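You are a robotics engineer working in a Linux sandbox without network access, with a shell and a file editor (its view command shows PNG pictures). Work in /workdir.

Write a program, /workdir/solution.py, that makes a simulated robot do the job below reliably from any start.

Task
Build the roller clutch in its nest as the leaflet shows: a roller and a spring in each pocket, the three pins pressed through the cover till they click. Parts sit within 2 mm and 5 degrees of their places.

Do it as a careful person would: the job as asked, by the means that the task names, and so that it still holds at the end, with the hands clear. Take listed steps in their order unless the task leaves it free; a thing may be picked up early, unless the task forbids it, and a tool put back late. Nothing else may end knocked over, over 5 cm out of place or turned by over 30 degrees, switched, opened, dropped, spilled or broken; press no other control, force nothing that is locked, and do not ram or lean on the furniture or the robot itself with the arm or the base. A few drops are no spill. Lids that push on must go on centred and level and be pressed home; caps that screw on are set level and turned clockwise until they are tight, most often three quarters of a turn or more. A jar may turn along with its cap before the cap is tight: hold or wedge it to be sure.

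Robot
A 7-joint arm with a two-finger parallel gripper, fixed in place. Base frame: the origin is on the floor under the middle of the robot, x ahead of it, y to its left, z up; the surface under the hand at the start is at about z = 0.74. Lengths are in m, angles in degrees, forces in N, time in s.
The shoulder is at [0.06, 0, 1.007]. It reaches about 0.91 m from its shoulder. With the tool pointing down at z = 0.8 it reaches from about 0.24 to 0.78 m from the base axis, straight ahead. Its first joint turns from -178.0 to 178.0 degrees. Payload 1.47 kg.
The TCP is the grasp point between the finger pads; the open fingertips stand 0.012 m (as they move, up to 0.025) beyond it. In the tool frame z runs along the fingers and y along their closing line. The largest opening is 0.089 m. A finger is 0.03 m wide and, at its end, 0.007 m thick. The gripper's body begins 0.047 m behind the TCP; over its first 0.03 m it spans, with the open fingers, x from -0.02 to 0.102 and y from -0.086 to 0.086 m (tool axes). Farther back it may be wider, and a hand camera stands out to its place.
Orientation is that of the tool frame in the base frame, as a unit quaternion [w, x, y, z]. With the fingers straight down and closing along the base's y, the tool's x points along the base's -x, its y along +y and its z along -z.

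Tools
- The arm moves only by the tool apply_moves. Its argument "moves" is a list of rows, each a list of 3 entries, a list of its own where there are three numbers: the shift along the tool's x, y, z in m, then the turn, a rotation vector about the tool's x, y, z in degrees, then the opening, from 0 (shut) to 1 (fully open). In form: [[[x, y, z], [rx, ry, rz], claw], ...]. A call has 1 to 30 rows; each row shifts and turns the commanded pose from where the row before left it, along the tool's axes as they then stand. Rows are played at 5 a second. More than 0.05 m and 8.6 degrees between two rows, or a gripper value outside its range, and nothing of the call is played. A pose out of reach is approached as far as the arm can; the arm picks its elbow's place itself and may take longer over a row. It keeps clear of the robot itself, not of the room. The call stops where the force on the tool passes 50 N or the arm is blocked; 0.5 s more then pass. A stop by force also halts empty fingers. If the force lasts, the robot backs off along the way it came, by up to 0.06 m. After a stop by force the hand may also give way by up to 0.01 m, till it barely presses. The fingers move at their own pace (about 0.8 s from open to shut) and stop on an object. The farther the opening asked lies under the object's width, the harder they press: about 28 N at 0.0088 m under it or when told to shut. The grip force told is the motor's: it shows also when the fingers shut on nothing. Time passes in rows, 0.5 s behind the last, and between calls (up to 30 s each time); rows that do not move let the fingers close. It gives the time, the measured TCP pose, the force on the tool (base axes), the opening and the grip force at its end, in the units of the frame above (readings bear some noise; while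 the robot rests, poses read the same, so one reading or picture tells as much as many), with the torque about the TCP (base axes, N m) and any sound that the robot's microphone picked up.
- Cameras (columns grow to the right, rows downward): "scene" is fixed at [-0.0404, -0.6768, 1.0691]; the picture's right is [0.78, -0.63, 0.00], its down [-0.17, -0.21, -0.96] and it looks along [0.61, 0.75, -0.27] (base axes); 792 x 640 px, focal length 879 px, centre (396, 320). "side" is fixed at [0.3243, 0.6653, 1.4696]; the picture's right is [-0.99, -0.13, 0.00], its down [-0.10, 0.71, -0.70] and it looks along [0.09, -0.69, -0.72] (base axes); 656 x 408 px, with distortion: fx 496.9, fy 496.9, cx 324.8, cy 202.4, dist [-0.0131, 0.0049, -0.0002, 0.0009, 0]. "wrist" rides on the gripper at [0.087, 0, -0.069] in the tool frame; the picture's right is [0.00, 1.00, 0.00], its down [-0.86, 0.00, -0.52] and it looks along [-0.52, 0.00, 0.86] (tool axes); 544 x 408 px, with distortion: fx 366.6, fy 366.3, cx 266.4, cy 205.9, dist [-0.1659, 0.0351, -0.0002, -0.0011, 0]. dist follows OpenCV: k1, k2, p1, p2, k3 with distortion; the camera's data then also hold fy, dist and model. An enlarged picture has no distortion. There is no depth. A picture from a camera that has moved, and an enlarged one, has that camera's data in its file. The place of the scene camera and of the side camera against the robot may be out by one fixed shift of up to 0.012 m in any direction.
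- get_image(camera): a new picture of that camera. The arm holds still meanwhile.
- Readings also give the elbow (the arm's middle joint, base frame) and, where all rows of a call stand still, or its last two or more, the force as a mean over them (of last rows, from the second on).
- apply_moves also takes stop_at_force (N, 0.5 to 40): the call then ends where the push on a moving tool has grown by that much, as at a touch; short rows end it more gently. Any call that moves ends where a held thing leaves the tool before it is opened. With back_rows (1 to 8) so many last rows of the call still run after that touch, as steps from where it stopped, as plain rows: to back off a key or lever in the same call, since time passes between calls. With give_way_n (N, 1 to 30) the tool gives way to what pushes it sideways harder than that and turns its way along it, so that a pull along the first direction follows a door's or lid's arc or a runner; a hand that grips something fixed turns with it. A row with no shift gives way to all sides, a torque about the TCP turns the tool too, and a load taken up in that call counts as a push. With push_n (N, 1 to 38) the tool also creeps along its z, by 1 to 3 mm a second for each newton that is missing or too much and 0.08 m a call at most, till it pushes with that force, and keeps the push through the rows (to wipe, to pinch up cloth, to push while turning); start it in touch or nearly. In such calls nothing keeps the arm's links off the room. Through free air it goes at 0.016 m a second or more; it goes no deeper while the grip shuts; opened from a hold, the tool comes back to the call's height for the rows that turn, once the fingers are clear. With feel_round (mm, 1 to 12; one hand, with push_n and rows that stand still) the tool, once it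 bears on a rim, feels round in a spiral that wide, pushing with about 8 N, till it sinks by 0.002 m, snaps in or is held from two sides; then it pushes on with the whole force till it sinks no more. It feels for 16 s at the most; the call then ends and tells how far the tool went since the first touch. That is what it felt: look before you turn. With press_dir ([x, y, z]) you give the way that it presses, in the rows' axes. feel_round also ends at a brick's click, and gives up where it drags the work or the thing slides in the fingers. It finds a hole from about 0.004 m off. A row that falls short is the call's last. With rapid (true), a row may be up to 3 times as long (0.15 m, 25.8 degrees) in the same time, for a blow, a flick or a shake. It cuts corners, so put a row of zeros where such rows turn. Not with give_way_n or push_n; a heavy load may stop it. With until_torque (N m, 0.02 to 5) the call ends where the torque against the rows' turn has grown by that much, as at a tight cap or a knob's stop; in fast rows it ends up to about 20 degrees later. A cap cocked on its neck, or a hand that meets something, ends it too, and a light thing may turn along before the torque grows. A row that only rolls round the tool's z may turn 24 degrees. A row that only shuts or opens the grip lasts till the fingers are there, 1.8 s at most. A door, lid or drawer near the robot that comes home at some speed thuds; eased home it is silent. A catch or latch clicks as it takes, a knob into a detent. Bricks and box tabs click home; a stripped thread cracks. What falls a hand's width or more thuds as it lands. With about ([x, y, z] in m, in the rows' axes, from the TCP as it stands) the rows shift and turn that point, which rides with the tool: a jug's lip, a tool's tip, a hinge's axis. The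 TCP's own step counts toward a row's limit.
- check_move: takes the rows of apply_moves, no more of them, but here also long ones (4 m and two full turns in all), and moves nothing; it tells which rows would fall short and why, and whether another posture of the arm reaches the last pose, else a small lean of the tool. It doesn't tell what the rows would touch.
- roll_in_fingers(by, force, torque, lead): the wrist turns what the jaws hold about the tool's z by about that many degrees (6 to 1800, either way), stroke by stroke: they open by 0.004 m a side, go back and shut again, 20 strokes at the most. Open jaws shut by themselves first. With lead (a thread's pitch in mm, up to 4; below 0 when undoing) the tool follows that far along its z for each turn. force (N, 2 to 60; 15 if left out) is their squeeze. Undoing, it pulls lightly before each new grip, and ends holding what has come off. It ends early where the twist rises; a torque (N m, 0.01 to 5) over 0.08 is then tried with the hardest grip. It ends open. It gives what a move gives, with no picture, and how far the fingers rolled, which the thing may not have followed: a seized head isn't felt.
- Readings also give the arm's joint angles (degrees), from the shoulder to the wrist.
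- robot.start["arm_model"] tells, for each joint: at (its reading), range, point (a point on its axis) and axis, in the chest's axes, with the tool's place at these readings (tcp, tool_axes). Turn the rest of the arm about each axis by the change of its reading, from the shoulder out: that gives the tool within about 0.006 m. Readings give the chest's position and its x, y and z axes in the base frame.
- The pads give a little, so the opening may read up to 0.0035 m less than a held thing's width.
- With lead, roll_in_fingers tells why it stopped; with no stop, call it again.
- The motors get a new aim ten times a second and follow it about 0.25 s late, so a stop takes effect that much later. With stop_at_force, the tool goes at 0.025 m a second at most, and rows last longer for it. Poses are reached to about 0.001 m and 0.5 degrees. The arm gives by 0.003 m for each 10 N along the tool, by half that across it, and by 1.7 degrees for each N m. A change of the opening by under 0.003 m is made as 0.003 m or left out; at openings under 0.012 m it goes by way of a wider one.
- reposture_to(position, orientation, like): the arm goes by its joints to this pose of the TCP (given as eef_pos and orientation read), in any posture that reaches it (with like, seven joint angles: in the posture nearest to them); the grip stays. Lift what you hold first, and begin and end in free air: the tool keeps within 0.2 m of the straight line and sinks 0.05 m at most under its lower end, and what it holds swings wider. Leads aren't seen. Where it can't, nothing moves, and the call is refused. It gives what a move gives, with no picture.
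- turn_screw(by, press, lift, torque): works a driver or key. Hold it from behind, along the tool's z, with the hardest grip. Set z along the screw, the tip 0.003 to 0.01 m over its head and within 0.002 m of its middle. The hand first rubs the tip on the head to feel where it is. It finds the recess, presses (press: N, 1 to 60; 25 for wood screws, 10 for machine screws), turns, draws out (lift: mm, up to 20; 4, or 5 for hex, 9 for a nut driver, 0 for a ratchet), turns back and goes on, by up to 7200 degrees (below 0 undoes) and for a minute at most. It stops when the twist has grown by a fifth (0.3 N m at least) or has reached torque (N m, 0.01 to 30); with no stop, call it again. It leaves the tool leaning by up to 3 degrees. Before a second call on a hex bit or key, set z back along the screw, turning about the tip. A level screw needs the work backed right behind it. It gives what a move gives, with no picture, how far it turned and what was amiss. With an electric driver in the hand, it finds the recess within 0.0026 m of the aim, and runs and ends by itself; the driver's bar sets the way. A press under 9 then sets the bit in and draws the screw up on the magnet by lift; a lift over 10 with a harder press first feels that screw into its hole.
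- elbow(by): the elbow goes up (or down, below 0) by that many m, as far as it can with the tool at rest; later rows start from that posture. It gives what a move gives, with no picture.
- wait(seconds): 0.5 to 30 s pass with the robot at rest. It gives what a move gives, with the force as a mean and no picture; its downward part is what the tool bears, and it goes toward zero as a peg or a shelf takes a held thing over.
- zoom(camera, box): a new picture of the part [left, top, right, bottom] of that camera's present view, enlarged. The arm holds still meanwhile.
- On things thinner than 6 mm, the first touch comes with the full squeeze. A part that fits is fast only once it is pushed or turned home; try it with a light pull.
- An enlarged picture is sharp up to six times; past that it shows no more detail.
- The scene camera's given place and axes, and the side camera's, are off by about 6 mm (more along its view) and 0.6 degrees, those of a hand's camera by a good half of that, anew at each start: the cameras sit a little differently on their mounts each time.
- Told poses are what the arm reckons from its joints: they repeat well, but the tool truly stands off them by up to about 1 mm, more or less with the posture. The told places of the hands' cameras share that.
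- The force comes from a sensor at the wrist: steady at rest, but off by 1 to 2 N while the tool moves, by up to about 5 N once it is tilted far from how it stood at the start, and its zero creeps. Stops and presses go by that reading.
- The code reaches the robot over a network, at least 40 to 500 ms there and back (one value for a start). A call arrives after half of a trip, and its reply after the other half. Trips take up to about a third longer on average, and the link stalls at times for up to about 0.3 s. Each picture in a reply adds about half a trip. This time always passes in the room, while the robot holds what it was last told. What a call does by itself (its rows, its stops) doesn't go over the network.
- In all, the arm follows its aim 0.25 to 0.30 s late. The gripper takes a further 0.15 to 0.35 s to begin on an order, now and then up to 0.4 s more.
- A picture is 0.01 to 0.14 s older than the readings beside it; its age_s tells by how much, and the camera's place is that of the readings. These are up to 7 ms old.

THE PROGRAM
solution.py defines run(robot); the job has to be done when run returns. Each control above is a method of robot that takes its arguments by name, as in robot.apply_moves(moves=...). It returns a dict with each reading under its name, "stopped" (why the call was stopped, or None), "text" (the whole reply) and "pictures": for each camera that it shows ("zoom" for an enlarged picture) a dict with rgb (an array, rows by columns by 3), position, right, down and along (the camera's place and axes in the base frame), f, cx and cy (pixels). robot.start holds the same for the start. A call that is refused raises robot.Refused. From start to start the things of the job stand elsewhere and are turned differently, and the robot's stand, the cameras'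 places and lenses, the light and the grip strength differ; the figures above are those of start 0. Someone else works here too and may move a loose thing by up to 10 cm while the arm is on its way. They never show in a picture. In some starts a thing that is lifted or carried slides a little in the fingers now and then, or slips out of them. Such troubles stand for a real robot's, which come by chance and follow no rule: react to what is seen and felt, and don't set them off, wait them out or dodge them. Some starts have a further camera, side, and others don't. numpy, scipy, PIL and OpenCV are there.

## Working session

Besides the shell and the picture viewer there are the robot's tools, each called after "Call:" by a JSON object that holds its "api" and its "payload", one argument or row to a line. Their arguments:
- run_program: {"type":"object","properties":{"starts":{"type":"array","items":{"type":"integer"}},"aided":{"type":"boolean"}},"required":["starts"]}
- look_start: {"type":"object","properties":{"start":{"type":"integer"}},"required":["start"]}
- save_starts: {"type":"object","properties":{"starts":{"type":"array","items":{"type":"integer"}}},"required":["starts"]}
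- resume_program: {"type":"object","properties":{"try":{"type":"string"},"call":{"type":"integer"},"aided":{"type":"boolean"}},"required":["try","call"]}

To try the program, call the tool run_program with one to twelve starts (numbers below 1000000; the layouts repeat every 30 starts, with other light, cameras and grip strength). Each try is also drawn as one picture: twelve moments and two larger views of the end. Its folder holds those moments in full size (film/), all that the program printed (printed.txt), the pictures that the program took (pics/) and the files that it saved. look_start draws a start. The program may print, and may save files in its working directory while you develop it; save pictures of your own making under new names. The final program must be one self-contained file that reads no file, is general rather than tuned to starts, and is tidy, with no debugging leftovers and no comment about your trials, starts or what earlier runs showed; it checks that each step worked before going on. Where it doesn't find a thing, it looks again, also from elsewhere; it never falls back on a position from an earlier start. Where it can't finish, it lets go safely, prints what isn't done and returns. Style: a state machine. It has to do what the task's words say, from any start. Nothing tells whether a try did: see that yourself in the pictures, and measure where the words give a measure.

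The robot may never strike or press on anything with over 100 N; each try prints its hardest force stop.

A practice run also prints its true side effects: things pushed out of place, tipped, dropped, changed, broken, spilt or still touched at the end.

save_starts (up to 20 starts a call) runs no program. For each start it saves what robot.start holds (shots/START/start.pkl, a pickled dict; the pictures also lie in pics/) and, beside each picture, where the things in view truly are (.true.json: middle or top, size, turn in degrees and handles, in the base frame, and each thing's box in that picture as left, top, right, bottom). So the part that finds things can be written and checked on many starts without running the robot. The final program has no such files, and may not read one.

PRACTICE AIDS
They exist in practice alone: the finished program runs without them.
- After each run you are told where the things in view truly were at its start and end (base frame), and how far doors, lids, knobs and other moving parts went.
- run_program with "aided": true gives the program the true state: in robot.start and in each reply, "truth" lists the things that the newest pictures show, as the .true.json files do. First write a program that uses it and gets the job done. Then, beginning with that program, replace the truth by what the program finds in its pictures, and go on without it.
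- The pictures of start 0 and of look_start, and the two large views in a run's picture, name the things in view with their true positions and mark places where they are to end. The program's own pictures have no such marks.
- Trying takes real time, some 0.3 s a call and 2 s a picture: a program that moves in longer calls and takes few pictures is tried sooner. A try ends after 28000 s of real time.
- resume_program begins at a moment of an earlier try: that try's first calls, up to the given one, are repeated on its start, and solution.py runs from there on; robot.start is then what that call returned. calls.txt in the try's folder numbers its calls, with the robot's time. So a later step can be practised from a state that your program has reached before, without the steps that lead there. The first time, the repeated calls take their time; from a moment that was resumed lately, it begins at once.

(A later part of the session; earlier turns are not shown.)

```bash
cd /workdir && cat src/f_map.py src/g_plan.py
```

```text
def find_large(views, kind, where):
    """The best match for the housing, ring, race or cover among the places that `where` allows."""
    rims = {"housing": [(50, HOUSING_TOP)], "ring": [(23.7, 8), (17.3, 8)],
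            "race": [(20.5, 34), (17.4, 34), (23.7, 20)], "cover": [(50, 6), (28, 17), (21.7, 17)]}[kind]
    found = []
    for spot in round_spots(views, rims, where):
        close = seeing(views, spot + SHAPES[kind].middle, 1 if kind == "housing" else 3)
        if close:
            found.append(identify(close, [kind], spot, PLATE_TOP if kind == "housing" else 0, 3))
    return max(found, key=lambda part: part.score, default=None)


def calibrate(views, poses):
    """The camera's error on its mount, and the housing's pose, that reconcile these sightings of it."""
    marks = circle(45, HOUSING_TOP, count=6)[:, :3]
    seen = [view.camera.inverse()(pose(marks)) for view, pose in zip(views, poses)]

    def unpack(x):
        return Pose(x[:3], turn(*x[3:6])), Pose(poses[0].p + x[6:9], turn(z=poses[0].yaw + x[9]))

    def misfit(x):
        error, housing = unpack(x)
        gaps = [x[:3] * 0.1, x[3:6] * 0.7]
        for view, q in zip(views, seen):
            model = (view.told @ error).inverse()(housing(marks))
            gaps.append((model[:, :2] / model[:, 2:] * q[:, 2:] - q[:, :2]).ravel())
        return np.concatenate(gaps)

    solution = least_squares(misfit, np.zeros(10), loss="soft_l1", f_scale=0.3)
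    return *unpack(solution.x), float(np.sqrt(np.mean(solution.fun[6:] ** 2)))


# ---------------------------------------------------------------- the map of the bench

def disc(radius):
    size = 2 * int(radius / CELL) + 1
    return cv2.getStructuringElement(cv2.MORPH_ELLIPSE, (size, size))


def grown(mask, by):
    return cv2.dilate(mask.astype(np.uint8), disc(by)) > 0


def shrunk(mask, by):
    return ~grown(~mask, by)


def from_point(p):
    return np.hypot(GRID[..., 0] - p[0], GRID[..., 1] - p[1])


class Bench:
    """Where the bench top is bare, and how high the fixed things on it stand."""
    LEAFLET_SLOPE, CHUTE_HEIGHT, BEARING_HEIGHT, POST_CIRCLE, POST_HEIGHT = 1.75, 60.0, 30.0, 64.0, 26.0

    def __init__(self, housing, views):
        self.housing = housing
        self.hue = np.median(np.vstack([view.hue[::8, ::8].reshape(-1, 2) for view in views]), axis=0)
        self.zone = (np.abs(GRID[..., 1] - housing.p[1]) < 520) & (GRID[..., 0] > 230)
        self.bare, self.wood, self.blue = (np.zeros(CELLS, bool) for _ in range(3))
        self.heights = np.zeros(CELLS)

    def learn(self, views):
        """Sorts what the pictures show by its hue: bare bench, wooden trays, the blue bearing tray."""
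        for view in views:
            greenness, blueness = cv2.split(cv2.blur(view.hue - self.hue, (5, 5)))
            even = (view.slope < max(0.03, 2.5 * view.faint)) & (view.rgb.max(2) < 254)
            bare = even & (np.abs(greenness) < 0.017) & (np.abs(blueness) < 0.04)
            bare = cv2.morphologyEx(bare.astype(np.uint8), cv2.MORPH_OPEN, np.ones((7, 7), np.uint8)) > 0
            for layer, mask, z in ((self.bare, bare, 0), (self.blue, blueness > 0.4, PLATE_TOP),
                                   (self.wood, (blueness < -0.25) & (blueness > -0.8), PLATE_TOP)):
                pixels = view.project(GRID + z * UP)
                layer |= view.shows(pixels) & view.lookup(mask, pixels)

    def settle(self, parts):
        """Works out the heights, leaving out the loose parts."""
        for part in parts:
            if part.kind not in SMALL:
                self.bare |= from_point(part.pose.p) < part.shape.radius + 3
        labels = ndimage.label(shrunk(self.bare, 2))[0]
        bare = grown(labels == np.bincount(labels[labels > 0]).argmax(), 10) & self.bare
        taken = grown(shrunk(~bare, 16), 22) & ~bare
        trays = grown(shrunk(grown(self.wood, 8), 20), 22)
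        bearings = grown(shrunk(grown(self.blue, 24), 44), 30)
        radius = from_point(self.housing.p)
        unknown = grown(shrunk(taken & ~trays & ~bearings & (radius > 102), 12), 16) & taken
        behind = unknown & (GRID[..., 0] > self.housing.p[0] + 100)
        depth = np.cumsum(behind, axis=0)
        depth -= np.maximum.accumulate(np.where(behind, 0, depth), axis=0)
        self.heights = np.select(
            [radius < 52, radius < self.POST_CIRCLE, behind, unknown, taken & bearings, taken],
            [HOUSING_TOP, self.POST_HEIGHT, np.minimum(13 + self.LEAFLET_SLOPE * CELL * depth, 240),
             self.CHUTE_HEIGHT, self.BEARING_HEIGHT, PLATE_TOP])

    def with_parts(self, parts):
        heights = self.heights.astype(np.float32)
        for part in parts:
            corners = part.corners
            footprint = np.zeros(CELLS, np.uint8)
            cv2.fillConvexPoly(footprint, cv2.convexHull(np.int32(np.c_[cell_of(corners)[::-1]])), 1)
            heights = np.maximum(heights, footprint * np.float32(corners[:, 2].max()))
        return heights


def find_small(views, bench, larger):
    """All rollers, springs and pins that lie about, the likeliest first."""
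    where = bench.zone & grown(bench.heights <= PLATE_TOP, 10)
    for part in larger:
        where &= from_point(part.pose.p) > part.shape.radius + 2
        for view in views:
            view.hide(part.pose(part.shape.hull * (1.03, 1.03, 1)))
    low = shrunk(bench.heights <= PLATE_TOP, 4)
    on_bench, on_plate = grown(bench.heights == 0, 14), grown(bench.heights == PLATE_TOP, 2)
    found = []
    for spot in small_spots(views, where):
        close = seeing(views, spot + 12 * UP, 3)
        if not close:
            continue
        around = np.array([colour_at(close, spot + (x, y, 12), bench.hue) for x in (-6, 0, 6) for y in (-6, 0, 6)])
        kinds = ["spring"] if around[:, 0].max() > 0.35 else ["roller"] + ["pin"] * int(around[:, 1].min() < -0.5)
        for level, possible in ((0, on_bench), (PLATE_TOP, on_plate)):
            part = identify(close, kinds, spot, level, 9, bench.hue) if possible[cell_of(spot)] else None
            if part and part.score > 0.2 and low[cell_of(part.middle)]:
                part.score -= 0.15 * (bench.heights[cell_of(part.middle)] > 0 and part.kind != "spring")
                found.append(part)
    distinct = []
    for part in sorted(found, key=lambda part: -part.score):
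        if all(apart(part.middle, other.middle) > 11 for other in distinct):
            distinct.append(part)
    return distinct


# ---------------------------------------------------------------- choosing grasps

@dataclass
class Hold:
    """How a kind of part is held for fitting it."""
    width: float      # between the pads
    band: tuple       # the heights on the part that the pads can bear on
    tips: tuple       # heights of the fingertips above the part's foot, the best first
    offset: float     # of the part from the middle of the pads, to keep them off the race or the hub


HOLDS = {
    "ring": Hold(48.0, (0, 8), (2.5,), 0),
    "race": Hold(42.0, (20, 33), (22.5,), 0),
    "cover": Hold(56.6, (6, 17), (8.0,), 0),
    "roller": Hold(12.0, (0, 19), (11.0, 13.5), 7.5),
    "spring": Hold(8.7, (0, 19), (11.0, 13.5), 7.5),
    "pin": Hold(12.0, (16, 25), (18.0,), 5),
}
STEEPEST, SHALLOWEST = 63.0, -27.0


@dataclass
class Grasp:
    """`purpose` is "fit" (into the clutch), "shift" (to a free spot) or "erect" (stand it up on one)."""
    purpose: str
    p: np.ndarray
    yaw: float
    pitch: float
    width: float
    cost: float
    final_pitch: float = 0.0
    opening: float = 0.0

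    @property
    def tool(self):
        return tool_pose(self.p, self.yaw, self.pitch)


@lru_cache(maxsize=64)
def hand_points(width):
    """Points all over the hand, close together at the fingertips."""
    clouds = []
    for index, (low, high) in enumerate(hand_boxes(width)):
        spacing = (3, 3.5, 8) if index < 4 else (9, 12, 30)
        ticks = [np.linspace(a, b, int((b - a) / step) + 2) for a, b, step in zip(low, high, spacing)]
        clouds.append(np.array(list(product(*ticks))))
    return np.vstack(clouds)


class Obstacles:
    """The map's heights with the loose parts on it, for telling how much room a pose leaves."""
    MARGINS = ((8, 0.0), (4, 0.4), (2, 1.0), (0, 2.5))

    def __init__(self, bench, parts):
        heights = bench.with_parts(parts)
        self.heights = {margin: cv2.dilate(heights, disc(margin)) for margin in (0, 2, 4, 8, 20)}

    def depth(self, points, margin):
        """How deep each point is in the obstacles once they are widened by a margin."""
        return self.heights[margin][cell_of(points)] - points[..., 2]

    def crowding(self, points):
        """0 with room all round, up to 2.5 for a near miss, and 6 or more for an overlap."""
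        for margin, cost in self.MARGINS:
            depth = self.depth(points, margin)
            if depth.max() < -0.7:
                return cost
        return 6 + np.minimum(depth[depth > -0.7] + 1, 10).sum() / 20


def fitting_grasps(part, side):
    """Upright grasps; `side` tells whether the part is to sit on the camera's side of the pads' middle."""
    hold = HOLDS[part.kind]
    yaws = part.pose.yaw + vec(0, 180) if part.kind == "spring" else np.arange(0, 360, 10.0)
    for yaw, (rank, tips) in product(yaws, enumerate(hold.tips)):
        p = part.pose.p - side * hold.offset * toward(yaw)
        p[2] = part.corners[:, 2].min() + tips + fingertip(hold.width)
        yield Grasp("fit", p, yaw, 0.0, hold.width, 0.5 * rank)


def pad_grasps(purpose, point, yaw, pitch, width, cost, floor):
    """Grasps with `point` at various places on the pads that keep the fingertips above `floor`."""
    axes, slope = tool_pose(point, yaw, pitch).axes, np.radians(pitch)
    for across, back in product((0, -4, -7, -10, -11.5, -13, 4, 7, 10, 11.5, 13), (2, 3.5, 5, 7)):
        if point[2] - back * np.cos(slope) - 15 * abs(np.sin(slope)) - across * np.sin(slope) > floor:
            bite = min(back, 15 - abs(across), 5)
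            p = point - axes @ (across, 0, fingertip(width) - back)
            yield Grasp(purpose, p, yaw, pitch, width, cost + 0.25 * (5 - bite) + 0.01 * abs(across), pitch)


def width_along(part, yaw):
    if part.kind == "spring" or abs(part.pose.axes[:, 2] @ toward(yaw + 90)) > 0.7:
        return float(np.ptp(part.corners @ toward(yaw + 90)))
    return HOLDS[part.kind].width


def shifting_grasps(part):
    """Grasps, leaning outward if need be, for taking a part elsewhere just as it stands or lies."""
    hold, level = HOLDS[part.kind], part.corners[:, 2].min()
    if part.upright:
        point, floor = part.middle + (part.shape.height / 2 - 3.5) * UP, level + (hold.band[0] if part.kind != "pin" else 0) + 1.2
        yaws = part.pose.yaw + np.arange(0, 360, 90.0) if part.kind == "spring" else np.arange(0, 360, 15.0)
    else:
        point, floor = part.pose((0, 0, np.mean(hold.band))), level + 1.2
        yaws = heading(part.pose.axes[:, 2]) + np.arange(0, 360, 90.0 if part.pose.tilt > 75 else 180.0)
    for yaw, pitch in product(yaws, (0, 10, 20, 30, 40, 50)):
        if pitch == 0 or abs(wrap(yaw - bearing(point))) < 60:
            yield from pad_grasps("shift", point, yaw, pitch, width_along(part, yaw), 3.2 + 0.02 * pitch, floor)


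def erecting_grasps(part):
    """Grasps at the upper end of a part that lies or leans, from which a swing of the wrist stands it up."""
    poses = [part.pose]
    if part.kind == "roller":
        poses.append(part.pose @ Pose((0, 0, part.shape.height), turn(y=180)))
    for pose in poses:
        point = pose((0, 0, part.shape.height - (4.5 if part.kind == "pin" else 3.0)))
        for yaw, swing in ((heading(pose.axes[:, 2]) + 180, -pose.tilt), (heading(pose.axes[:, 2]), pose.tilt)):
            width = width_along(part, yaw)
            for pitch in np.arange(SHALLOWEST, STEEPEST + 1, 9.0):
                if not SHALLOWEST - 4 <= pitch + swing <= STEEPEST:
                    continue
                cost = 0.5 + 0.01 * max(abs(pitch), abs(pitch + swing))
                for grasp in pad_grasps("erect", point, yaw, pitch, width, cost, part.corners[:, 2].min() + 0.9):
                    tips = grasp.tool([(x, 0, fingertip(width)) for x in (-15, 15)])
                    if pose.inverse()(tips)[:, 2].min() > 0:
                        grasp.final_pitch = pitch + swing
                        yield grasp


def best_grasp(part, side, obstacles, shunned, liked_yaw):
    """The cheapest grasp within reach; ones like those in `shunned` have failed before."""
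    grasps = list(shifting_grasps(part))
    grasps += fitting_grasps(part, side) if part.upright else erecting_grasps(part)
    for grasp in grasps:
        grasp.cost += abs(wrap(grasp.yaw - bearing(grasp.p))) / 300 + min(abs(wrap(grasp.yaw - liked_yaw)), 40) / 200
        grasp.cost += 4 * sum(apart(grasp.p, old.p) < 40 and abs(wrap(grasp.yaw - old.yaw)) < 25
                              and grasp.purpose == old.purpose for old in shunned)
    best, least = None, 16.0
    for grasp in sorted(grasps, key=lambda grasp: grasp.cost):
        if grasp.cost >= least:
            break
        if not within_reach(grasp.tool) or not within_reach(grasp.tool.shifted(60 * UP)):
            continue
        for spare, extra in ((10, 0), (5, 0.5)):
            opening = max(round(grasp.width) + spare, 14)
            lift = grasp.tool.axes[:, 2] * (fingertip(grasp.width) - fingertip(opening))
            cost = grasp.cost + extra + obstacles.crowding(grasp.tool(hand_points(opening)) + lift)
            if cost < least:
                best, least, grasp.opening = grasp, cost, opening
    return best


def free_spot(part, grasp, bench, obstacles):
    """The tool pose for setting a held part down where the next grasp has room."""
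    held = grasp.tool.inverse() @ part.pose
    room = ndimage.distance_transform_edt(obstacles.heights[0] == 0) * CELL - part.shape.radius
    radius = from_point(SHOULDER)
    usable = (room > 35) & (radius > 340) & (radius < 620) & (np.abs(GRID[..., 1] - bench.housing.p[1]) < 400)
    cost = np.where(usable & (GRID[..., 0] > 300), from_point(part.middle) - 4 * np.minimum(room, 60), np.inf)[::8, ::8]
    stays_lying = grasp.purpose == "shift" and not part.upright
    for index in np.argsort(cost, axis=None)[:np.isfinite(cost).sum()]:
        spot = GRID[::8, ::8].reshape(-1, 3)[index]
        for twist in (0, -30, 30, -60, 60, -90, 90, -120, 120):
            tool = tool_pose(spot, bearing(spot) + twist, grasp.final_pitch)
            placed = Part(part.kind, resting(part.kind, tool.axes @ held.axes, spot, 0))
            tool = placed.pose @ held.inverse()
            if not (within_reach(tool) and within_reach(tool.shifted(90 * UP))):
                continue
            if obstacles.crowding(tool(hand_points(round(grasp.width) + 8)) + 2 * UP) > 0:
                continue
            if not stays_lying or any(within_reach(next_one.tool) and abs(wrap(next_one.yaw - bearing(spot))) < 50
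                                      and obstacles.crowding(next_one.tool(hand_points(22)) + UP) == 0
                                      for next_one in erecting_grasps(placed)):
                return tool
    raise Mishap("there is no free spot on the bench")
```

```bash
cd /workdir && cat src/h_job.py dev/dbg.py
```

```text
# ---------------------------------------------------------------- the job

@dataclass(eq=False)
class Seat:
    """A place in the clutch, in the housing's frame; `outward` is the heading away from its axis."""
    kind: str
    pose: Pose
    rim: float
    outward: float = 0.0
    filled: bool = False


def leaflet_seats():
    """The seats in the order of the leaflet's steps."""
    seats = [Seat("ring", Pose((0, 0, RING_SEAT)), HOUSING_TOP), Seat("race", Pose((0, 0, POCKET_FLOOR)), HOUSING_TOP)]
    for kind, place in (("roller", (30.5, -0.1, POCKET_FLOOR)), ("spring", (30.9, 11.0, POCKET_FLOOR))):
        seats += [Seat(kind, Pose(axes=turn(z=angle)) @ Pose(place), HOUSING_TOP, angle) for angle in range(0, 360, 60)]
    seats.append(Seat("cover", Pose((0, 0, HOUSING_TOP), turn(z=FIRST_HOLE)), POCKET_FLOOR + SHAPES["race"].height))
    for angle in FIRST_HOLE + vec(0, 120, 240):
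        foot = PIN_CIRCLE * toward(angle) + (HOUSING_TOP + COVER_PLATE - 16) * UP
        seats.append(Seat("pin", Pose(foot), HOUSING_TOP + COVER_PLATE, angle))
    return seats


class Job:
    """A state machine: each state is a method that returns the next one, or None at the end."""
    MOST_MISHAPS, MOST_SEARCHES, LOOKING_OPENING = 30, 4, 26

    def __init__(self, robot):
        self.arm = Arm(robot)
        self.seats = leaflet_seats()
        self.housing = self.bench = None
        self.parts, self.shunned = [], []
        self.seat = self.part = self.grasp = self.held = None
        self.mishaps = self.searches = self.surveys = 0

    def run(self):
        state = self.find_housing
        while state:
            try:
                state = state()
            except (Mishap, self.arm.robot.Refused) as trouble:
                self.mishaps += 1
                print(f"{state.__name__}: {trouble}")
                if self.mishaps > self.MOST_MISHAPS + 2:
                    break
                state = self.recover
        missing = [seat.kind for seat in self.seats if not seat.filled]
        print("Not done: " + ", ".join(missing) if missing else "The clutch is built.")

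    # -- helpers

    def built(self):
        return [Part(seat.kind, self.housing @ seat.pose) for seat in self.seats if seat.filled]

    def obstacles(self):
        return Obstacles(self.bench, [part for part in self.parts if part is not self.part and part.score > 0.28] + self.built())

    def hand_cloud(self):
        """Points on the hand and on what it holds, in the tool frame."""
        points = hand_points(round(self.arm.width))
        return np.vstack([points, self.held(self.part.shape.hull)]) if self.held else points

    def above(self, pose, gap, obstacles):
        """That pose, raised as far as needed to keep the hand and its load `gap` above everything."""
        return pose.shifted(max(obstacles.depth(pose(self.hand_cloud()), 8).max() + gap, 0) * UP)

    def travel(self, goal, settle=2):
        """Goes up, across and down to a pose, clear of everything on the map."""
        arm, obstacles, cloud = self.arm, self.obstacles(), self.hand_cloud()
        way = arm.way_to(goal, 25, 10)
        needs = [pose.p[2] + max(obstacles.depth(pose(cloud), 20).max() + 14, 50 - pose(cloud)[:, 2].min())
                 for pose in [arm.aim] + way]
        ends = [pose.shifted(max(max(needs) - pose.p[2], 0) * UP) for pose in (arm.aim, goal)]
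        arm.move(*ends, goal, brisk=not self.held, settle=settle)

    def sight_housing(self, view, play):
        """The housing's pose in one picture, and how well it matches."""
        for part in self.built():
            if part.kind in ("race", "pin"):
                view.hide(part.corners[part.corners[:, 2] > self.housing.p[2] + HOUSING_TOP])
        if self.held:
            view.hide((view.tool @ self.held)(self.part.shape.hull * (1.05, 1.05, 1.05)))
        if any(part.kind == "cover" for part in self.built()):
            shape, within = SHAPES["cover"], self.seats[-4].pose
        else:
            shape, within = SHAPES["housing"], Pose()
        pose, score = fit([view], shape, slide([view], shape, self.housing @ within, 3, 0.6)[0], play, 1.0)
        return pose @ within.inverse(), score

    def look_down(self, yaw, pitch=0.0, height=135.0):
        """A picture of the whole housing from above, with the tool so turned."""
        top = self.housing((0, 0, HOUSING_TOP))
        pose = camera_over(top + height * (UP + np.tan(np.radians(19 - pitch)) * toward(yaw)), yaw, pitch)
        if self.bench:
            self.travel(self.above(pose, 10, self.obstacles()))
        else:
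            self.arm.move(pose, brisk=True)
        return self.arm.look_at(top, 58)

    def sweep(self, radius, pitch, angles):
        """Pictures of strips of the bench from high up."""
        views = []
        for angle in angles:
            self.arm.move(camera_over(around_shoulder(radius, angle, 340), angle, pitch), brisk=True)
            views += [self.arm.zoom([left, 0, left + 290, 218]) for left in (0, 254)]
        return views

    def rise(self, height):
        if self.arm.aim.p[2] < height:
            self.arm.play(self.arm.steps_to(self.arm.aim.shifted((height - self.arm.aim.p[2]) * UP), 30, 8))

    def fitting_turn(self, seat, held=None):
        """The tool's yaw at a seat that twists the wrist least, and the side of the pads for the part."""
        straight = bearing(self.housing.p)
        if seat.kind in SMALL:
            outward = self.housing.yaw + seat.outward
            return (outward, -1) if abs(wrap(outward - straight)) < 80 else (outward + 180, 1)
        if seat.kind == "cover" and held:
            error = (self.housing @ seat.pose).yaw - (tool_pose(UP, straight) @ held).yaw
            return straight + wrap(error, 120), 0
        return straight, 0

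    # -- states

    def find_housing(self):
        self.arm.opening = self.LOOKING_OPENING
        for radius, angle in product((545, 470, 620), (0, 20, -20)):
            views = self.sweep(radius, 16, [angle]) + [self.arm.zoom([127, 0, 417, 218])]
            found = find_large(views, "housing", GRID[..., 0] < 690)
            if found and found.score > 0.3 and seeing(views, found.pose((0, 0, HOUSING_TOP)), margin=35):
                self.housing = found.pose
                return self.calibrate
        print("The housing is nowhere to be seen.")
        return None

    def calibrate(self):
        """Finds how the camera sits on the hand by looking at the housing from all sides."""
        views, poses, shape = [], [], SHAPES["housing"]
        for twist, pitch, height in ((0, 0, 170), (-110, 0, 170), (-70, 30, 150), (0, 30, 150), (70, 30, 150),
                                     (110, 0, 170), (45, 0, 135), (-45, 0, 135)):
            view = self.look_down(bearing(self.housing.p) + twist, pitch, height)
            slid = [slide([view], shape, self.housing @ Pose(axes=turn(z=angle)).shifted(z * UP), 9)
                    for angle, z in product((-2, 0, 2), (-4, 0, 4))]
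            pose = max(slid, key=lambda trial: trial[1])[0]
            pose, score = fit([view], shape, fit([view], shape, pose, STANDING, 2.5)[0], STANDING, 1.0)
            if score > 0.3:
                views.append(view)
                poses.append(pose)
                self.housing = pose
        if len(views) < 5:
            raise Mishap("the housing is not clearly seen")
        self.arm.mount_error, self.housing, _ = calibrate(views, poses)
        return self.survey

    def survey(self):
        """Maps the bench and all loose parts; each survey looks from other places than the last."""
        self.rise(240)
        self.surveys += 1
        stagger, views = (0, 35, -30)[self.surveys % 3 - 1], []
        for (radius, pitch), way in zip(((385, 8), (545, 16), (690, 24)), (1, -1, 1)):
            radius += stagger
            ends = np.degrees(np.arcsin(np.clip((self.housing.p[1] + vec(-310, 310) + stagger) / radius, -0.8, 0.8)))
            count = int(np.radians(ends[1] - ends[0]) * radius / 240) + 2
            views += self.sweep(radius, pitch, np.linspace(*ends, count)[::way])
            self.arm.raise_elbow()
        self.bench = self.bench or Bench(self.housing, views)
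        self.bench.learn(views)
        larger = []
        for kind in (seat.kind for seat in self.seats if seat.kind not in SMALL and not seat.filled):
            where = grown(shrunk(self.bench.bare, 8), SHAPES[kind].radius + 22) & (from_point(self.housing.p) > 70)
            found = find_large(views, kind, where & self.bench.zone)
            if found and found.score > 0.33:
                larger.append(found)
        self.bench.settle(larger)
        self.parts = larger + find_small(views, self.bench, larger)
        return self.choose

    def choose(self):
        """Picks the next seat in the leaflet's order and the likeliest part for it."""
        self.seat = next((seat for seat in self.seats if not seat.filled), None)
        if self.seat is None:
            return self.finish
        self.part = max((part for part in self.parts if part.kind == self.seat.kind), key=lambda part: part.score, default=None)
        if self.part:
            return self.approach
        self.searches += 1
        if self.searches > self.MOST_SEARCHES:
            print(f"No {self.seat.kind} can be found.")
            return self.finish
        return self.survey

    def inspect(self, yaw, pitch):
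        """Measures the chosen part in two close pictures, the tool turned as it will be for the grasp."""
        part, views = self.part, []
        small = part.kind in SMALL
        height = 135 if small else 165
        for slant in (8, 28) if small else (16, 24):
            eye = part.middle + height * (np.cos(np.radians(slant - pitch)) * UP + np.sin(np.radians(slant - pitch)) * toward(yaw))
            pose = self.above(camera_over(eye, yaw, pitch), 10, Obstacles(self.bench, self.parts + self.built()))
            while not within_reach(pose) and apart(pose.p, SHOULDER) > 500:
                pose = pose.shifted(-5 * toward(bearing(pose.p)))
            self.travel(pose)
            views.append(self.arm.look_at(part.middle, part.shape.radius + 14))
        level = max(part.corners[:, 2].min(), 0) if part.corners[:, 2].min() > 6 else 0
        found = identify(views, [part.kind], part.middle, level, 6, self.bench.hue)
        return found if found and found.score > 0.36 else None

    def approach(self):
        """Looks closely at the part and settles on a grasp."""
        arm, side = self.arm, self.fitting_turn(self.seat)[1]
        arm.opening = self.LOOKING_OPENING
        arm.raise_elbow()
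        grasp = best_grasp(self.part, side, self.obstacles(), self.shunned, bearing(self.part.middle))
        for _ in range(3):
            yaw, pitch = (grasp.yaw, grasp.pitch) if grasp else (bearing(self.part.middle), 30)
            found = self.inspect(yaw, pitch)
            if found is None:
                print(f"The {self.part.kind} is not where it was seen.")
                self.parts.remove(self.part)
                return self.survey if self.part.score > 0.4 else self.choose
            self.part.pose, self.part.score = found.pose, 1.0
            grasp = best_grasp(self.part, side, self.obstacles(), self.shunned, yaw)
            if grasp is None:
                raise Mishap(f"the {self.part.kind} cannot be grasped where it is")
            if abs(wrap(grasp.yaw - yaw)) < 12 and abs(grasp.pitch - pitch) < 12:
                break
        self.grasp = grasp
        return self.pick

    def pick(self):
        arm, grasp, part = self.arm, self.grasp, self.part
        arm.opening = grasp.opening
        over = grasp.tool.shifted((part.corners[:, 2].max() + 4 - grasp.tool(hand_points(grasp.opening))[:, 2].min()) * UP)
        self.travel(over)
        if not arm.feel(grasp.tool.shifted(arm.lag), 4) and arm.pose.p[2] > grasp.p[2] + 1.5:
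            self.shunned.append(grasp)
            raise Mishap(f"the fingers met something on their way down to the {part.kind}")
        self.held = arm.pose.inverse() @ part.pose
        self.held.p[1] -= self.held(part.shape.middle)[1] * part.upright
        arm.grip(0)
        if not grasp.width - 3.5 < arm.width < grasp.width + 2:
            self.held = None
            raise Mishap(f"the fingers closed to {arm.width:.1f} mm, not on the {part.kind}")
        return self.carry if grasp.purpose == "fit" else self.set_down

    def set_down(self):
        """Takes the held part to a free spot, and stands it up there if it was grasped for that."""
        goal = free_spot(self.part, self.grasp, self.bench, self.obstacles())
        self.travel(goal.shifted(10 * UP))
        self.arm.feel(goal.shifted(-1.5 * UP), 2.0, 1.0)
        self.part.pose = self.arm.pose @ self.held
        self.let_go()
        return self.approach

    def let_go(self):
        self.arm.grip(max(self.arm.width + 7, 16))
        self.held = None
        self.arm.move(self.arm.aim.shifted(25 * UP), settle=1)

    def tool_at(self, housing, yaw, foot):
        """The upright tool pose that has the held part over its seat with its foot at that height."""
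        tool = tool_pose((0, 0, 0), yaw)
        target = housing((*self.seat.pose.p[:2], foot))
        return tool.shifted(target - (tool @ self.held).p)

    def carry(self):
        """Brings the part over its seat, and measures the housing and the part in the fingers there."""
        arm, seat = self.arm, self.seat
        yaw = self.fitting_turn(seat, self.held)[0]
        if seat.kind not in SMALL:
            self.local, score = self.sight_housing(self.look_down(yaw, 0, 190), STANDING)
        self.travel(self.tool_at(self.housing, yaw, seat.rim + 16))
        if seat.kind in SMALL:
            self.local, score = self.sight_housing(arm.look_at(self.housing((0, 0, HOUSING_TOP)), 52), STANDING)
        if score < 0.3:
            raise Mishap("the housing is not clearly seen")
        view = arm.look_at((arm.pose @ self.held)(self.part.shape.middle), self.part.shape.radius + 8)
        self.seen_held = self.sight_held(view)
        return self.insert

    def sight_held(self, view):
        expected = view.tool @ self.held
        pose = slide([view], self.part.shape, expected, 4, 0.5)[0]
        return fit([view], self.part.shape, pose, vec(3, 1, 0, 0, 10, 10), 1.0, view.tool.axes)

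    def insert(self):
        arm, seat, part = self.arm, self.seat, self.part
        yaw = self.fitting_turn(seat, self.held)[0]
        tips = fingertip(arm.width) - self.held.p[2]
        floor = HOUSING_TOP + COVER_PLATE * (seat.kind == "pin")
        foot = max(seat.pose.p[2] - 1.0, floor + 0.7 + tips)
        arm.move(self.tool_at(self.local, yaw, seat.rim + 4))
        arm.feel(self.tool_at(self.local, yaw, foot).shifted(arm.lag * (1, 1, 0)), 6, 1.5)
        self.reached = (arm.pose @ self.held).p[2] - self.local.p[2]
        if self.reached > seat.rim - 3:
            arm.play(arm.steps_to(self.tool_at(self.local, yaw, foot), 50, 8)[:0] + [STILL] * 5, push_n=9, feel_round=3)
            arm.aim = arm.pose
            self.reached = (arm.pose @ self.held).p[2] - self.local.p[2]
        if seat.kind == "pin":
            arm.feel(tool_pose((*arm.aim.p[:2], self.tool_at(self.local, yaw, foot).p[2] - 8), yaw), 30, 1.0)
        self.let_go()
        self.parts.remove(part)
        return self.check

    def check(self):
        self.seat.filled = True
        view = self.look_down(tool_angles(self.arm.aim)[0])
        self.sight_housing(view, STANDING)
        self.searches = 0
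        return self.choose

    def recover(self):
        """Lets go of what is still held, gets clear and looks at everything afresh."""
        self.arm.grip(self.LOOKING_OPENING + self.arm.width)
        self.held = None
        self.rise(240)
        self.arm.opening = self.LOOKING_OPENING
        if self.mishaps > self.MOST_MISHAPS:
            return None
        return self.survey if self.bench else self.find_housing

    def finish(self):
        self.rise(220)
        return None


def run(robot):
    Job(robot).run()


# ================= development logging
import time as _t, os as _os
np.set_printoptions(precision=2,suppress=True,linewidth=200)
_LOG=open('log.txt','w'); _N=[0]; _J=[None]
def _p(*a): print(*a,file=_LOG,flush=True)
def _draw(v,shape,pose,name):
    im=v.rgb[...,::-1].copy()
    for u in v.trace(shape,pose)[1]: cv2.circle(im,tuple(np.int32(u*16)),13,(0,0,255),-1,cv2.LINE_AA,4)
    cv2.imwrite(f'o{_N[0]:04d}_{name}.jpg',im)
class _R:
    def __init__(s,r): s.r=r; s.start=r.start; s.Refused=r.Refused
    def __getattr__(s,k):
        def f(**kw):
            o=getattr(s.r,k)(**kw); _N[0]+=1
            if k!='zoom' and _J[0] is not None:
                a=_J[0].arm; p=1000*vec(*o['eef_pos'])-BENCH
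                opt={x:y for x,y in kw.items() if x!='moves'}
                extra=[x for x in o if x not in ('stopped','text','clock','eef_pos','orientation','ft_force','ft_torque','grip_width','gripper_force','joint angles','elbow','chest position','chest axes','pictures','truth')]
                _p(f"   #{_N[0]} t{o['clock']} {k} n{len(kw.get('moves',[]))} {opt} p{p} e{p-a.aim.p} w{o['grip_width']*1e3:.1f} F{o['ft_force']} J{np.int32(o['joint angles']).tolist()}",o['stopped'] or '',{x:o[x] for x in extra} or '')
                if 'push_n' in kw or 'reach' in o['text']: _p('      ',o['text'][:500].replace('\n',' | '))
            return o
        return f
def _wrap(cls,name,after):
    g=getattr(cls,name)
    def f(*a,**k):
        r=g(*a,**k); after(r,*a,**k); return r
    f.__name__=name; setattr(cls,name,f)
def _state(name):
    g=getattr(Job,name)
    def f(s):
        _p(f"{name} #{_N[0]} {s.seat.kind if s.seat else ''}{s.seats.index(s.seat) if s.seat else ''}")
        try: return g(s)
        except Exception as e: _p('!!',name,repr(e)); raise
    f.__name__=name; setattr(Job,name,f)
def _d(p): return f'{p.kind} {p.middle} y{p.pose.yaw:.1f} t{p.pose.tilt:.0f} s{p.score:.2f}'
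_wrap(Job,'survey',lambda r,s:_p('  parts',' | '.join(_d(p) for p in s.parts if p.score>0.25)))
_wrap(Job,'approach',lambda r,s:_p('  grasp',s.grasp) if r==s.pick else 0)
def _sh(r,s,v,play):
    d=s.housing.inverse()@r[0]; _p(f'  housing d{r[0].p-s.housing.p} yaw{d.yaw:.2f} s{r[1]:.2f}')
    cov=s.seats[-4].filled; _draw(v,SHAPES['cover' if cov else 'housing'],r[0]@s.seats[-4].pose if cov else r[0],'housing')
_wrap(Job,'sight_housing',_sh)
def _hd(r,s,v):
    h=v.tool.inverse()@r[0]; e=s.held
    _p(f'  held exp{e.p} dfoot{h.p-e.p} dmid{h(s.part.shape.middle)-e(s.part.shape.middle)} rot{Rotation.from_matrix(h.axes@e.axes.T).as_rotvec(degrees=True)} s{r[1]:.2f}'); _draw(v,s.part.shape,r[0],'held')
_wrap(Job,'sight_held',_hd)
_wrap(Job,'insert',lambda r,s:_p('  reached',s.reached))
_id=identify
def identify(views,kinds,spot,level,reach,hue=None):
    r=_id(views,kinds,spot,level,reach,hue)
    if reach==6:
        _p('  inspect',_d(r) if r else None,'foot',r.corners[:,2].min().round(2) if r else '','moved',r.middle-spot if r else '')
        if r:
            for i,v in enumerate(views): _draw(v,r.shape,r.pose,f'part{i}')
    return r
_cal=calibrate
def calibrate(v,p):
    r=_cal(v,p); _p('  calib',len(v),r[0].p,Rotation.from_matrix(r[0].axes).as_rotvec(degrees=True),r[1].p,r[1].yaw,r[2]); return r
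for _n in ('find_housing','calibrate','survey','approach','pick','set_down','carry','insert','check','recover','finish'): _state(_n)
def run(robot):
    j=Job(_R(robot)); _J[0]=j; j.MOST_MISHAPS=6; j.run()
```

```bash
cd /workdir && ls runs runs/010_start0 | head -60 && grep -v '^   #' runs/010_start0/log.txt | cut -c1-260 | head -150
```

```text
runs:
003_start0
004_start0
005_start0
006_start0
007_start0
008_start1
008_start10
008_start11
008_start13
008_start28
008_start7
009_start0
009_start1
009_start11
009_start13
009_start2
009_start21
009_start4
009_start7
010_start0

runs/010_start0:
calls.txt
film
film.png
log.txt
o0063_part0.jpg
o0063_part1.jpg
o0068_housing.jpg
o0070_held.jpg
o0077_housing.jpg
o0081_part0.jpg
o0081_part1.jpg
o0086_housing.jpg
o0088_held.jpg
o0094_housing.jpg
o0098_part0.jpg
o0098_part1.jpg
o0103_housing.jpg
o0104_held.jpg
o0110_housing.jpg
o0114_part0.jpg
o0114_part1.jpg
o0119_housing.jpg
o0120_held.jpg
o0126_housing.jpg
o0130_part0.jpg
o0130_part1.jpg
o0135_housing.jpg
o0136_held.jpg
o0142_housing.jpg
o0146_part0.jpg
o0146_part1.jpg
o0152_housing.jpg
o0153_held.jpg
o0159_housing.jpg
o0163_part0.jpg
o0163_part1.jpg
o0168_housing.jpg
find_housing #0 
calibrate #4 
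  calib 8 [ 1.48 -1.48 -0.35] [ 0.02 -0.28 -0.19] [568.39  18.96  -0.61] 90.01998335985512 0.15003776753776268
survey #20 
       clock: 33.6 | eef_pos: [0.2445, 0.2466, 0.9998] | orientation: [-0.031, 0.891, 0.448, 0.062] | ft_force: [-0.2, 0.1, -0.1] | ft_torque: [-0.01, -0.05, -0.01] | grip_width: 0.0256 | gripper_force: 0.0 | joint angles: [-107.0, 42.4, 164.0, 147.9, -12.8, 6
       clock: 52.2 | eef_pos: [0.6217, 0.3039, 0.9822] | orientation: [-0.052, 0.949, 0.24, 0.2] | ft_force: [-0.4, 0.4, 0.2] | ft_torque: [-0.06, -0.05, -0.03] | grip_width: 0.0256 | gripper_force: 0.0 | joint angles: [9.5, 17.1, 20.9, 102.5, -9.6, 37.8, 6.3]
  parts ring [715.   169.22   4.22] y-0.0 t0 s0.62 | race [393.81  74.89  17.79] y0.0 t0 s0.52 | cover [ 355.57 -223.29    8.6 ] y26.0 t0 s0.62 | spring [395.22  20.51  10.31] y-13.8 t0 s0.68 | spring [661.46 -20.23   5.72] y-62.5 t89 s0.60 | spring [372.85 31
approach #59 ring0
  inspect ring [715.45 169.32   5.54] y0.0 t0 s0.47 foot 1.54 moved [0.46 0.1  1.31]
  grasp Grasp(purpose='fit', p=array([715.45, 169.32,  27.55]), yaw=np.float64(60.0), pitch=0.0, width=48.0, cost=np.float64(0.15171785407664345), final_pitch=0.0, opening=58)
pick #63 ring0
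carry #66 ring0
  housing d[-0.14  0.35 -0.6 ] yaw-0.07 s0.71
  held exp[-0.53 -0.03 26.16] dfoot[-0.03  0.09 -0.  ] dmid[ 0.03  0.09 -0.  ] rot[-0.   -0.86  0.2 ] s0.51
insert #70 ring0
       clock: 89.3 | eef_pos: [0.5662, 0.0197, 0.8083] | orientation: [0.0, 1.0, 0.021, 0.012] | ft_force: [0.1, 0.9, 0.9] | mean force: [-2.0, 0.58, 7.13] | ft_torque: [-0.02, -0.09, 0.0] | grip_width: 0.0471 | gripper_force: 27.1 | joint angles: [-4.3, 19.3,
  reached 43.3373622235692
check #75 ring0
  housing d[-0.56  0.22 -0.07] yaw-0.91 s0.66
approach #77 race1
  inspect race [394.53  74.74  18.29] y0.0 t0 s0.66 foot 1.29 moved [ 0.73 -0.15  0.5 ]
  grasp Grasp(purpose='fit', p=array([394.53,  74.74,  48.07]), yaw=np.float64(10.0), pitch=0.0, width=42.0, cost=np.float64(0.008648260914949238), final_pitch=0.0, opening=52)
pick #81 race1
carry #84 race1
  housing d[-0.51  0.36 -0.6 ] yaw-0.88 s0.73
  held exp[-0.6   0.07 47.11] dfoot[0.28 0.14 0.  ] dmid[0.25 0.14 0.  ] rot[ 0.    0.09 -0.15] s0.66
insert #88 race1
  reached 26.89987093466798
check #92 race1
  housing d[-0.35  0.02  0.02] yaw-0.83 s0.64
approach #94 roller2
  inspect roller [705.13 -21.71  11.53] y0.0 t0 s0.74 foot 2.03 moved [ 0.82 -0.62  2.01]
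  grasp Grasp(purpose='fit', p=array([697.63, -21.71,  38.55]), yaw=np.float64(0.0), pitch=0.0, width=12.0, cost=np.float64(0.006500700033657741), final_pitch=0.0, opening=22)
pick #98 roller2
carry #101 roller2
  housing d[-0.84  0.24  0.37] yaw-0.91 s0.64
  held exp[ 6.78 -0.04 36.39] dfoot[ 0.54  0.1  -0.  ] dmid[ 0.53  0.1  -0.  ] rot[0.   0.09 0.03] s0.74
insert #104 roller2
  reached 34.631478222814415
check #108 roller2
  housing d[-0.57  0.05  0.24] yaw-0.91 s0.57
approach #110 roller3
  inspect roller [317.71 221.44  10.81] y0.0 t0 s0.77 foot 1.31 moved [1.05 0.05 1.63]
  grasp Grasp(purpose='fit', p=array([311.97, 216.61,  37.83]), yaw=np.float64(40.0), pitch=0.0, width=12.0, cost=np.float64(0.002283883348596589), final_pitch=0.0, opening=22)
pick #114 roller3
carry #117 roller3
  housing d[-0.58  0.18  0.05] yaw-0.95 s0.70
  held exp[ 7.2   0.   35.99] dfoot[0.78 0.17 0.  ] dmid[0.8  0.17 0.  ] rot[-0.   -0.15 -0.06] s0.72
insert #120 roller3
  reached 35.16290857461019
check #124 roller3
  housing d[-0.64  0.34  0.18] yaw-1.02 s0.63
approach #126 roller4
  inspect roller [697.71  78.39  10.64] y0.0 t0 s0.80 foot 1.14 moved [ 0.8  -0.52  0.34]
  grasp Grasp(purpose='fit', p=array([690.32,  77.09,  37.66]), yaw=np.float64(10.0), pitch=0.0, width=12.0, cost=np.float64(0.010091560737052988), final_pitch=0.0, opening=22)
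pick #130 roller4
carry #133 roller4
  housing d[-0.64  0.31  0.27] yaw-0.91 s0.70
  held exp[ 6.6   0.04 36.66] dfoot[ 0.38  0.06 -0.  ] dmid[ 0.35  0.06 -0.  ] rot[ 0.    0.16 -0.11] s0.67
insert #136 roller4
  reached 34.499860033557404
check #140 roller4
  housing d[-0.47  0.38  0.14] yaw-0.93 s0.66
approach #142 roller5
  inspect roller [432.81   8.94  10.41] y0.0 t0 s0.80 foot 0.91 moved [-0.86 -0.64  1.03]
  grasp Grasp(purpose='fit', p=array([436.56,  15.43,  37.43]), yaw=np.float64(240.0), pitch=0.0, width=12.0, cost=np.float64(0.4578234031906485), final_pitch=0.0, opening=22)
pick #146 roller5
carry #149 roller5
  housing d[-0.49  0.39  0.32] yaw-0.90 s0.64
  held exp[ 7.2   0.   36.26] dfoot[-0.22  0.1  -0.  ] dmid[-0.22  0.1  -0.  ] rot[ 0.    0.01 -0.07] s0.71
insert #153 roller5
  reached 34.925145129936844
check #157 roller5
  housing d[-0.74  0.77  0.53] yaw0.30 s0.41
approach #159 roller6
  inspect roller [418.18 -19.66  10.95] y0.0 t0 s0.76 foot 1.45 moved [ 0.49 -0.55  1.37]
  grasp Grasp(purpose='fit', p=array([425.68, -19.66,  37.97]), yaw=np.float64(0.0), pitch=0.0, width=12.0, cost=np.float64(0.010256530557590035), final_pitch=0.0, opening=22)
pick #163 roller6
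carry #166 roller6
  housing d[-1.3   0.54 -0.04] yaw-0.86 s0.58
  held exp[-7.79 -0.04 36.13] dfoot[0.2  0.06 0.  ] dmid[ 0.19  0.06 -0.  ] rot[0.   0.04 0.01] s0.61
insert #169 roller6
  reached 35.0040413557452
check #173 roller6
  housing d[-0.61  0.41 -0.05] yaw-1.04 s0.60
approach #175 roller7
  inspect roller [414.08 -85.33  11.12] y-0.0 t0 s0.80 foot 1.62 moved [ 0.31 -0.52  1.54]
  grasp Grasp(purpose='fit', p=array([421.47, -86.63,  38.14]), yaw=np.float64(350.0), pitch=0.0, width=12.0, cost=np.float64(0.011591163309072575), final_pitch=0.0, opening=22)
pick #179 roller7
carry #182 roller7
  housing d[-1.43 -0.11  0.12] yaw-0.93 s0.60
  held exp[-7.8  -0.03 36.15] dfoot[0.18 0.06 0.  ] dmid[0.14 0.06 0.  ] rot[0.   0.21 0.01] s0.65
insert #185 roller7
  reached 35.407361705787665
check #189 roller7
  housing d[-0.53  0.19  0.1 ] yaw-0.96 s0.63
approach #191 spring8
  inspect spring [395.48  19.9   10.79] y161.4 t0 s0.73 foot 1.29 moved [ 0.26 -0.61  0.48]
  grasp Grasp(purpose='fit', p=array([388.37,  22.29,  37.69]), yaw=np.float64(341.373579262715), pitch=0.0, width=8.7, cost=np.float64(0.09928672323526541), final_pitch=0.0, opening=19)
pick #195 spring8
carry #198 spring8
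  housing d[-0.5   0.19  0.43] yaw-0.86 s0.58
  held exp[ 7.09  0.   36.52] dfoot[0.17 0.09 0.  ] dmid[0.14 0.09 0.  ] rot[-0.    0.22 -0.02] s0.73
insert #201 spring8
  reached 34.65529470460711
check #205 spring8
  housing d[-0.58  0.14  0.34] yaw-0.76 s0.50
approach #207 spring9
  inspect spring [662.19 -20.68   6.36] y90.9 t89 s0.70 foot 0.62 moved [ 0.73 -0.45  0.64]
  grasp Grasp(purpose='shift', p=array([675.09, -19.09,  29.81]), yaw=np.float64(7.0153642440733615), pitch=0, width=9.663897765916474, cost=np.float64(4.111313445722338), final_pitch=0, opening=20)
pick #211 spring9
set_down #214 spring9
!! set_down Mishap('there is no free spot on the bench')
recover #214 spring9
survey #216 spring9
  parts cover [ 355.6  -223.17    8.18] y25.9 t0 s0.67 | spring [373.13 314.35  10.48] y79.2 t0 s0.61 | spring [662.24 -19.7    6.71] y-57.3 t88 s0.58 | spring [438.49 255.72   9.8 ] y111.1 t0 s0.58 | spring [377.01 158.83  10.93] y66.5 t0 s0.57 | spring [446.
approach #252 spring9
  inspect spring [373.19 314.79  10.96] y82.1 t0 s0.76 foot 1.46 moved [0.06 0.44 0.48]
  grasp Grasp(purpose='fit', p=array([372.16, 307.36,  37.87]), yaw=np.float64(82.05373333253755), pitch=0.0, width=8.7, cost=np.float64(0.13904929431916646), final_pitch=0.0, opening=19)
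pick #256 spring9
carry #259 spring9
  housing d[-0.68  0.11  0.35] yaw-0.92 s0.67
  held exp[ 6.97 -0.03 35.94] dfoot[ 0.94  0.09 -0.  ] dmid[0.98 0.09 0.  ] rot[ 0.   -0.22 -0.32] s0.77
insert #262 spring9
  reached 35.118043321892905
check #266 spring9
  housing d[-0.53  0.14  0.19] yaw-0.92 s0.58
approach #268 spring10
  inspect spring [662.37 -20.34   7.14] y86.6 t89 s0.74 foot 1.4 moved [ 0.14 -0.63  0.44]
  grasp Grasp(purpose='shift', p=array([673.79, -18.95,  29.08]), yaw=np.float64(6.9188617255197515), pitch=0, width=9.552795710457929, cost=np.float64(3.7241085809549896), final_pitch=0, opening=20)
pick #272 spring10
set_down #275 spring10
!! set_down Mishap('there is no free spot on the bench')
recover #275 spring10
survey #277 spring10
       clock: 396.8 | eef_pos: [0.2266, 0.223, 0.9987] | orientation: [-0.03, 0.893, 0.445, 0.063] | ft_force: [-0.8, 0.3, -0.1] | ft_torque: [-0.06, -0.12, -0.03] | grip_width: 0.0256 | gripper_force: 0.0 | joint angles: [32.7, -50.0, 15.9, 151.9, 14.1, 69.5,
  parts cover [ 355.96 -223.35    8.98] y25.7 t0 s0.53 | spring [438.06 255.97  10.99] y116.2 t0 s0.59 | spring [376.93 158.5   11.13] y66.8 t0 s0.56 | pin [ 503.27 -224.65   14.34] y-0.0 t0 s0.53 | spring [661.73 -19.27   2.91] y98.2 t86 s0.52 | spring [446.5
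approach #315 spring10
  inspect spring [437.75 256.01  10.36] y116.6 t0 s0.61 foot 0.86 moved [-0.32  0.03 -0.64]
  grasp Grasp(purpose='fit', p=array([441.1 , 249.3 ,  37.26]), yaw=np.float64(116.55866416872011), pitch=0.0, width=8.7, cost=np.float64(0.2797943055872166), final_pitch=0.0, opening=19)
pick #319 spring10
carry #322 spring10
  housing d[-0.69  0.18  0.13] yaw-0.92 s0.69
  held exp[ 7.   -0.02 36.37] dfoot[0.73 0.09 0.  ] dmid[0.72 0.09 0.  ] rot[-0.    0.06 -1.47] s0.67
insert #325 spring10
  reached 34.39925674856387
check #329 spring10
  housing d[-0.48  0.19  0.34] yaw-0.94 s0.64
approach #331 spring11
  inspect spring [377.24 158.71  11.08] y68.8 t0 s0.75 foot 1.58 moved [ 0.3   0.21 -0.06]
```

```bash
cd /workdir && ls runs/010_start0/pics | head -30; ls runs/010_start0/pics | wc -l; ls runs/010_start0/*.png; cat dev/lib.py dev/t6.py; head -30 runs/010_start0/calls.txt | cut -c1-200
```

```text
000_scene.json
000_scene.png
000_side.json
000_side.png
000_wrist.json
000_wrist.png
002_zoom.json
002_zoom.png
003_zoom.json
003_zoom.png
004_zoom.json
004_zoom.png
007_zoom.json
007_zoom.png
009_zoom.json
009_zoom.png
011_zoom.json
011_zoom.png
014_zoom.json
014_zoom.png
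016_zoom.json
016_zoom.png
018_zoom.json
018_zoom.png
021_zoom.json
021_zoom.png
023_zoom.json
023_zoom.png
027_zoom.json
027_zoom.png
522
runs/010_start0/film.png
import json,glob,cv2,numpy as np,pickle
def load(f):
    w=json.load(open(f[:-4]+'.json')); w['rgb']=cv2.imread(f)[...,::-1].copy(); return w
NAMES={'clutch roller':'roller','accordion spring':'spring','bronze thrust ring':'ring','inner race':'race','clutch cover':'cover','locking pin':'pin'}
def truth(s):
    T={}
    for f in glob.glob(f'/workdir/shots/{s%30}/pics/*.true.json'):
        for t in json.load(open(f))['things']:
            if t['name'] in NAMES: T[tuple(t['centre'])]=(NAMES[t['name']],np.array(t['centre'])*1e3-[0,0,740],t['yaw'],t['tilt'])
    return list(T.values())
def draw(v,shape,pose,im=None,col=(0,0,255)):
    im=v.rgb[...,::-1].copy() if im is None else im
    for u in v.trace(shape,pose)[1]: cv2.circle(im,tuple(np.int32(u*16)),14,col,-1,cv2.LINE_AA,4)
    return im
np.set_printoptions(precision=2,suppress=True,linewidth=150)
import sys,time; sys.path.insert(0,'dev')
from core import *; from lib import *; from mont import mont
out=[]
for run in ('009_start0','009_start1','009_start7','009_start21','008_start10','008_start28'):
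    vs=[View(load(f),Pose()) for f in sorted(glob.glob(f'runs/{run}/pics/*zoom.png'))]
    ref=np.median([np.diff(v.backdrop) for v in vs[:8]],axis=0)
    a=np.zeros(CELLS+(3,),'u1'); best=np.full(CELLS,1e9)
    for v in vs:
        u=v.project(GRID); d=from_point(v.camera.p); ok=v.shows(u)&(d<best)
        if run[2]=='8': ok&=((u-v.centre)/v.f)[...,1]<0.04
        c=v.lookup(cv2.GaussianBlur(v.image,(0,0),3),u[ok]); h=np.diff(c)-ref
        g=(h[:,0]-h[:,1])/2; w=h.sum(1)
        a[ok]=np.clip(np.c_[128+w*800,128+g*3000,128+0*g],0,255); best[ok]=d[ok]
    a=a[::-1,::-1][40:400,100:800]
    out.append(np.hstack([cv2.applyColorMap(a[...,1].copy(),cv2.COLORMAP_JET),cv2.applyColorMap(a[...,0].copy(),cv2.COLORMAP_JET)]))
mont(out,'pics/a.png',2,950)
1 3.0 s apply_moves
2 3.1 s zoom
3 3.4 s zoom
4 3.6 s zoom
5 5.4 s apply_moves
6 5.5 s zoom
7 7.9 s apply_moves
8 8.1 s zoom
9 9.9 s apply_moves
10 10.0 s zoom
11 12.2 s apply_moves
12 12.3 s zoom
13 14.8 s apply_moves
14 14.9 s zoom
15 16.7 s apply_moves
16 16.8 s zoom
17 18.9 s apply_moves
18 19.0 s zoom
19 21.2 s apply_moves
20 21.3 s zoom
21 23.1 s apply_moves
22 25.6 s apply_moves
23 25.7 s zoom
24 25.9 s zoom
25 27.9 s apply_moves
26 28.0 s zoom
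27 28.2 s zoom
28 29.9 s apply_moves
29 30.0 s zoom
30 30.2 s zoom
```

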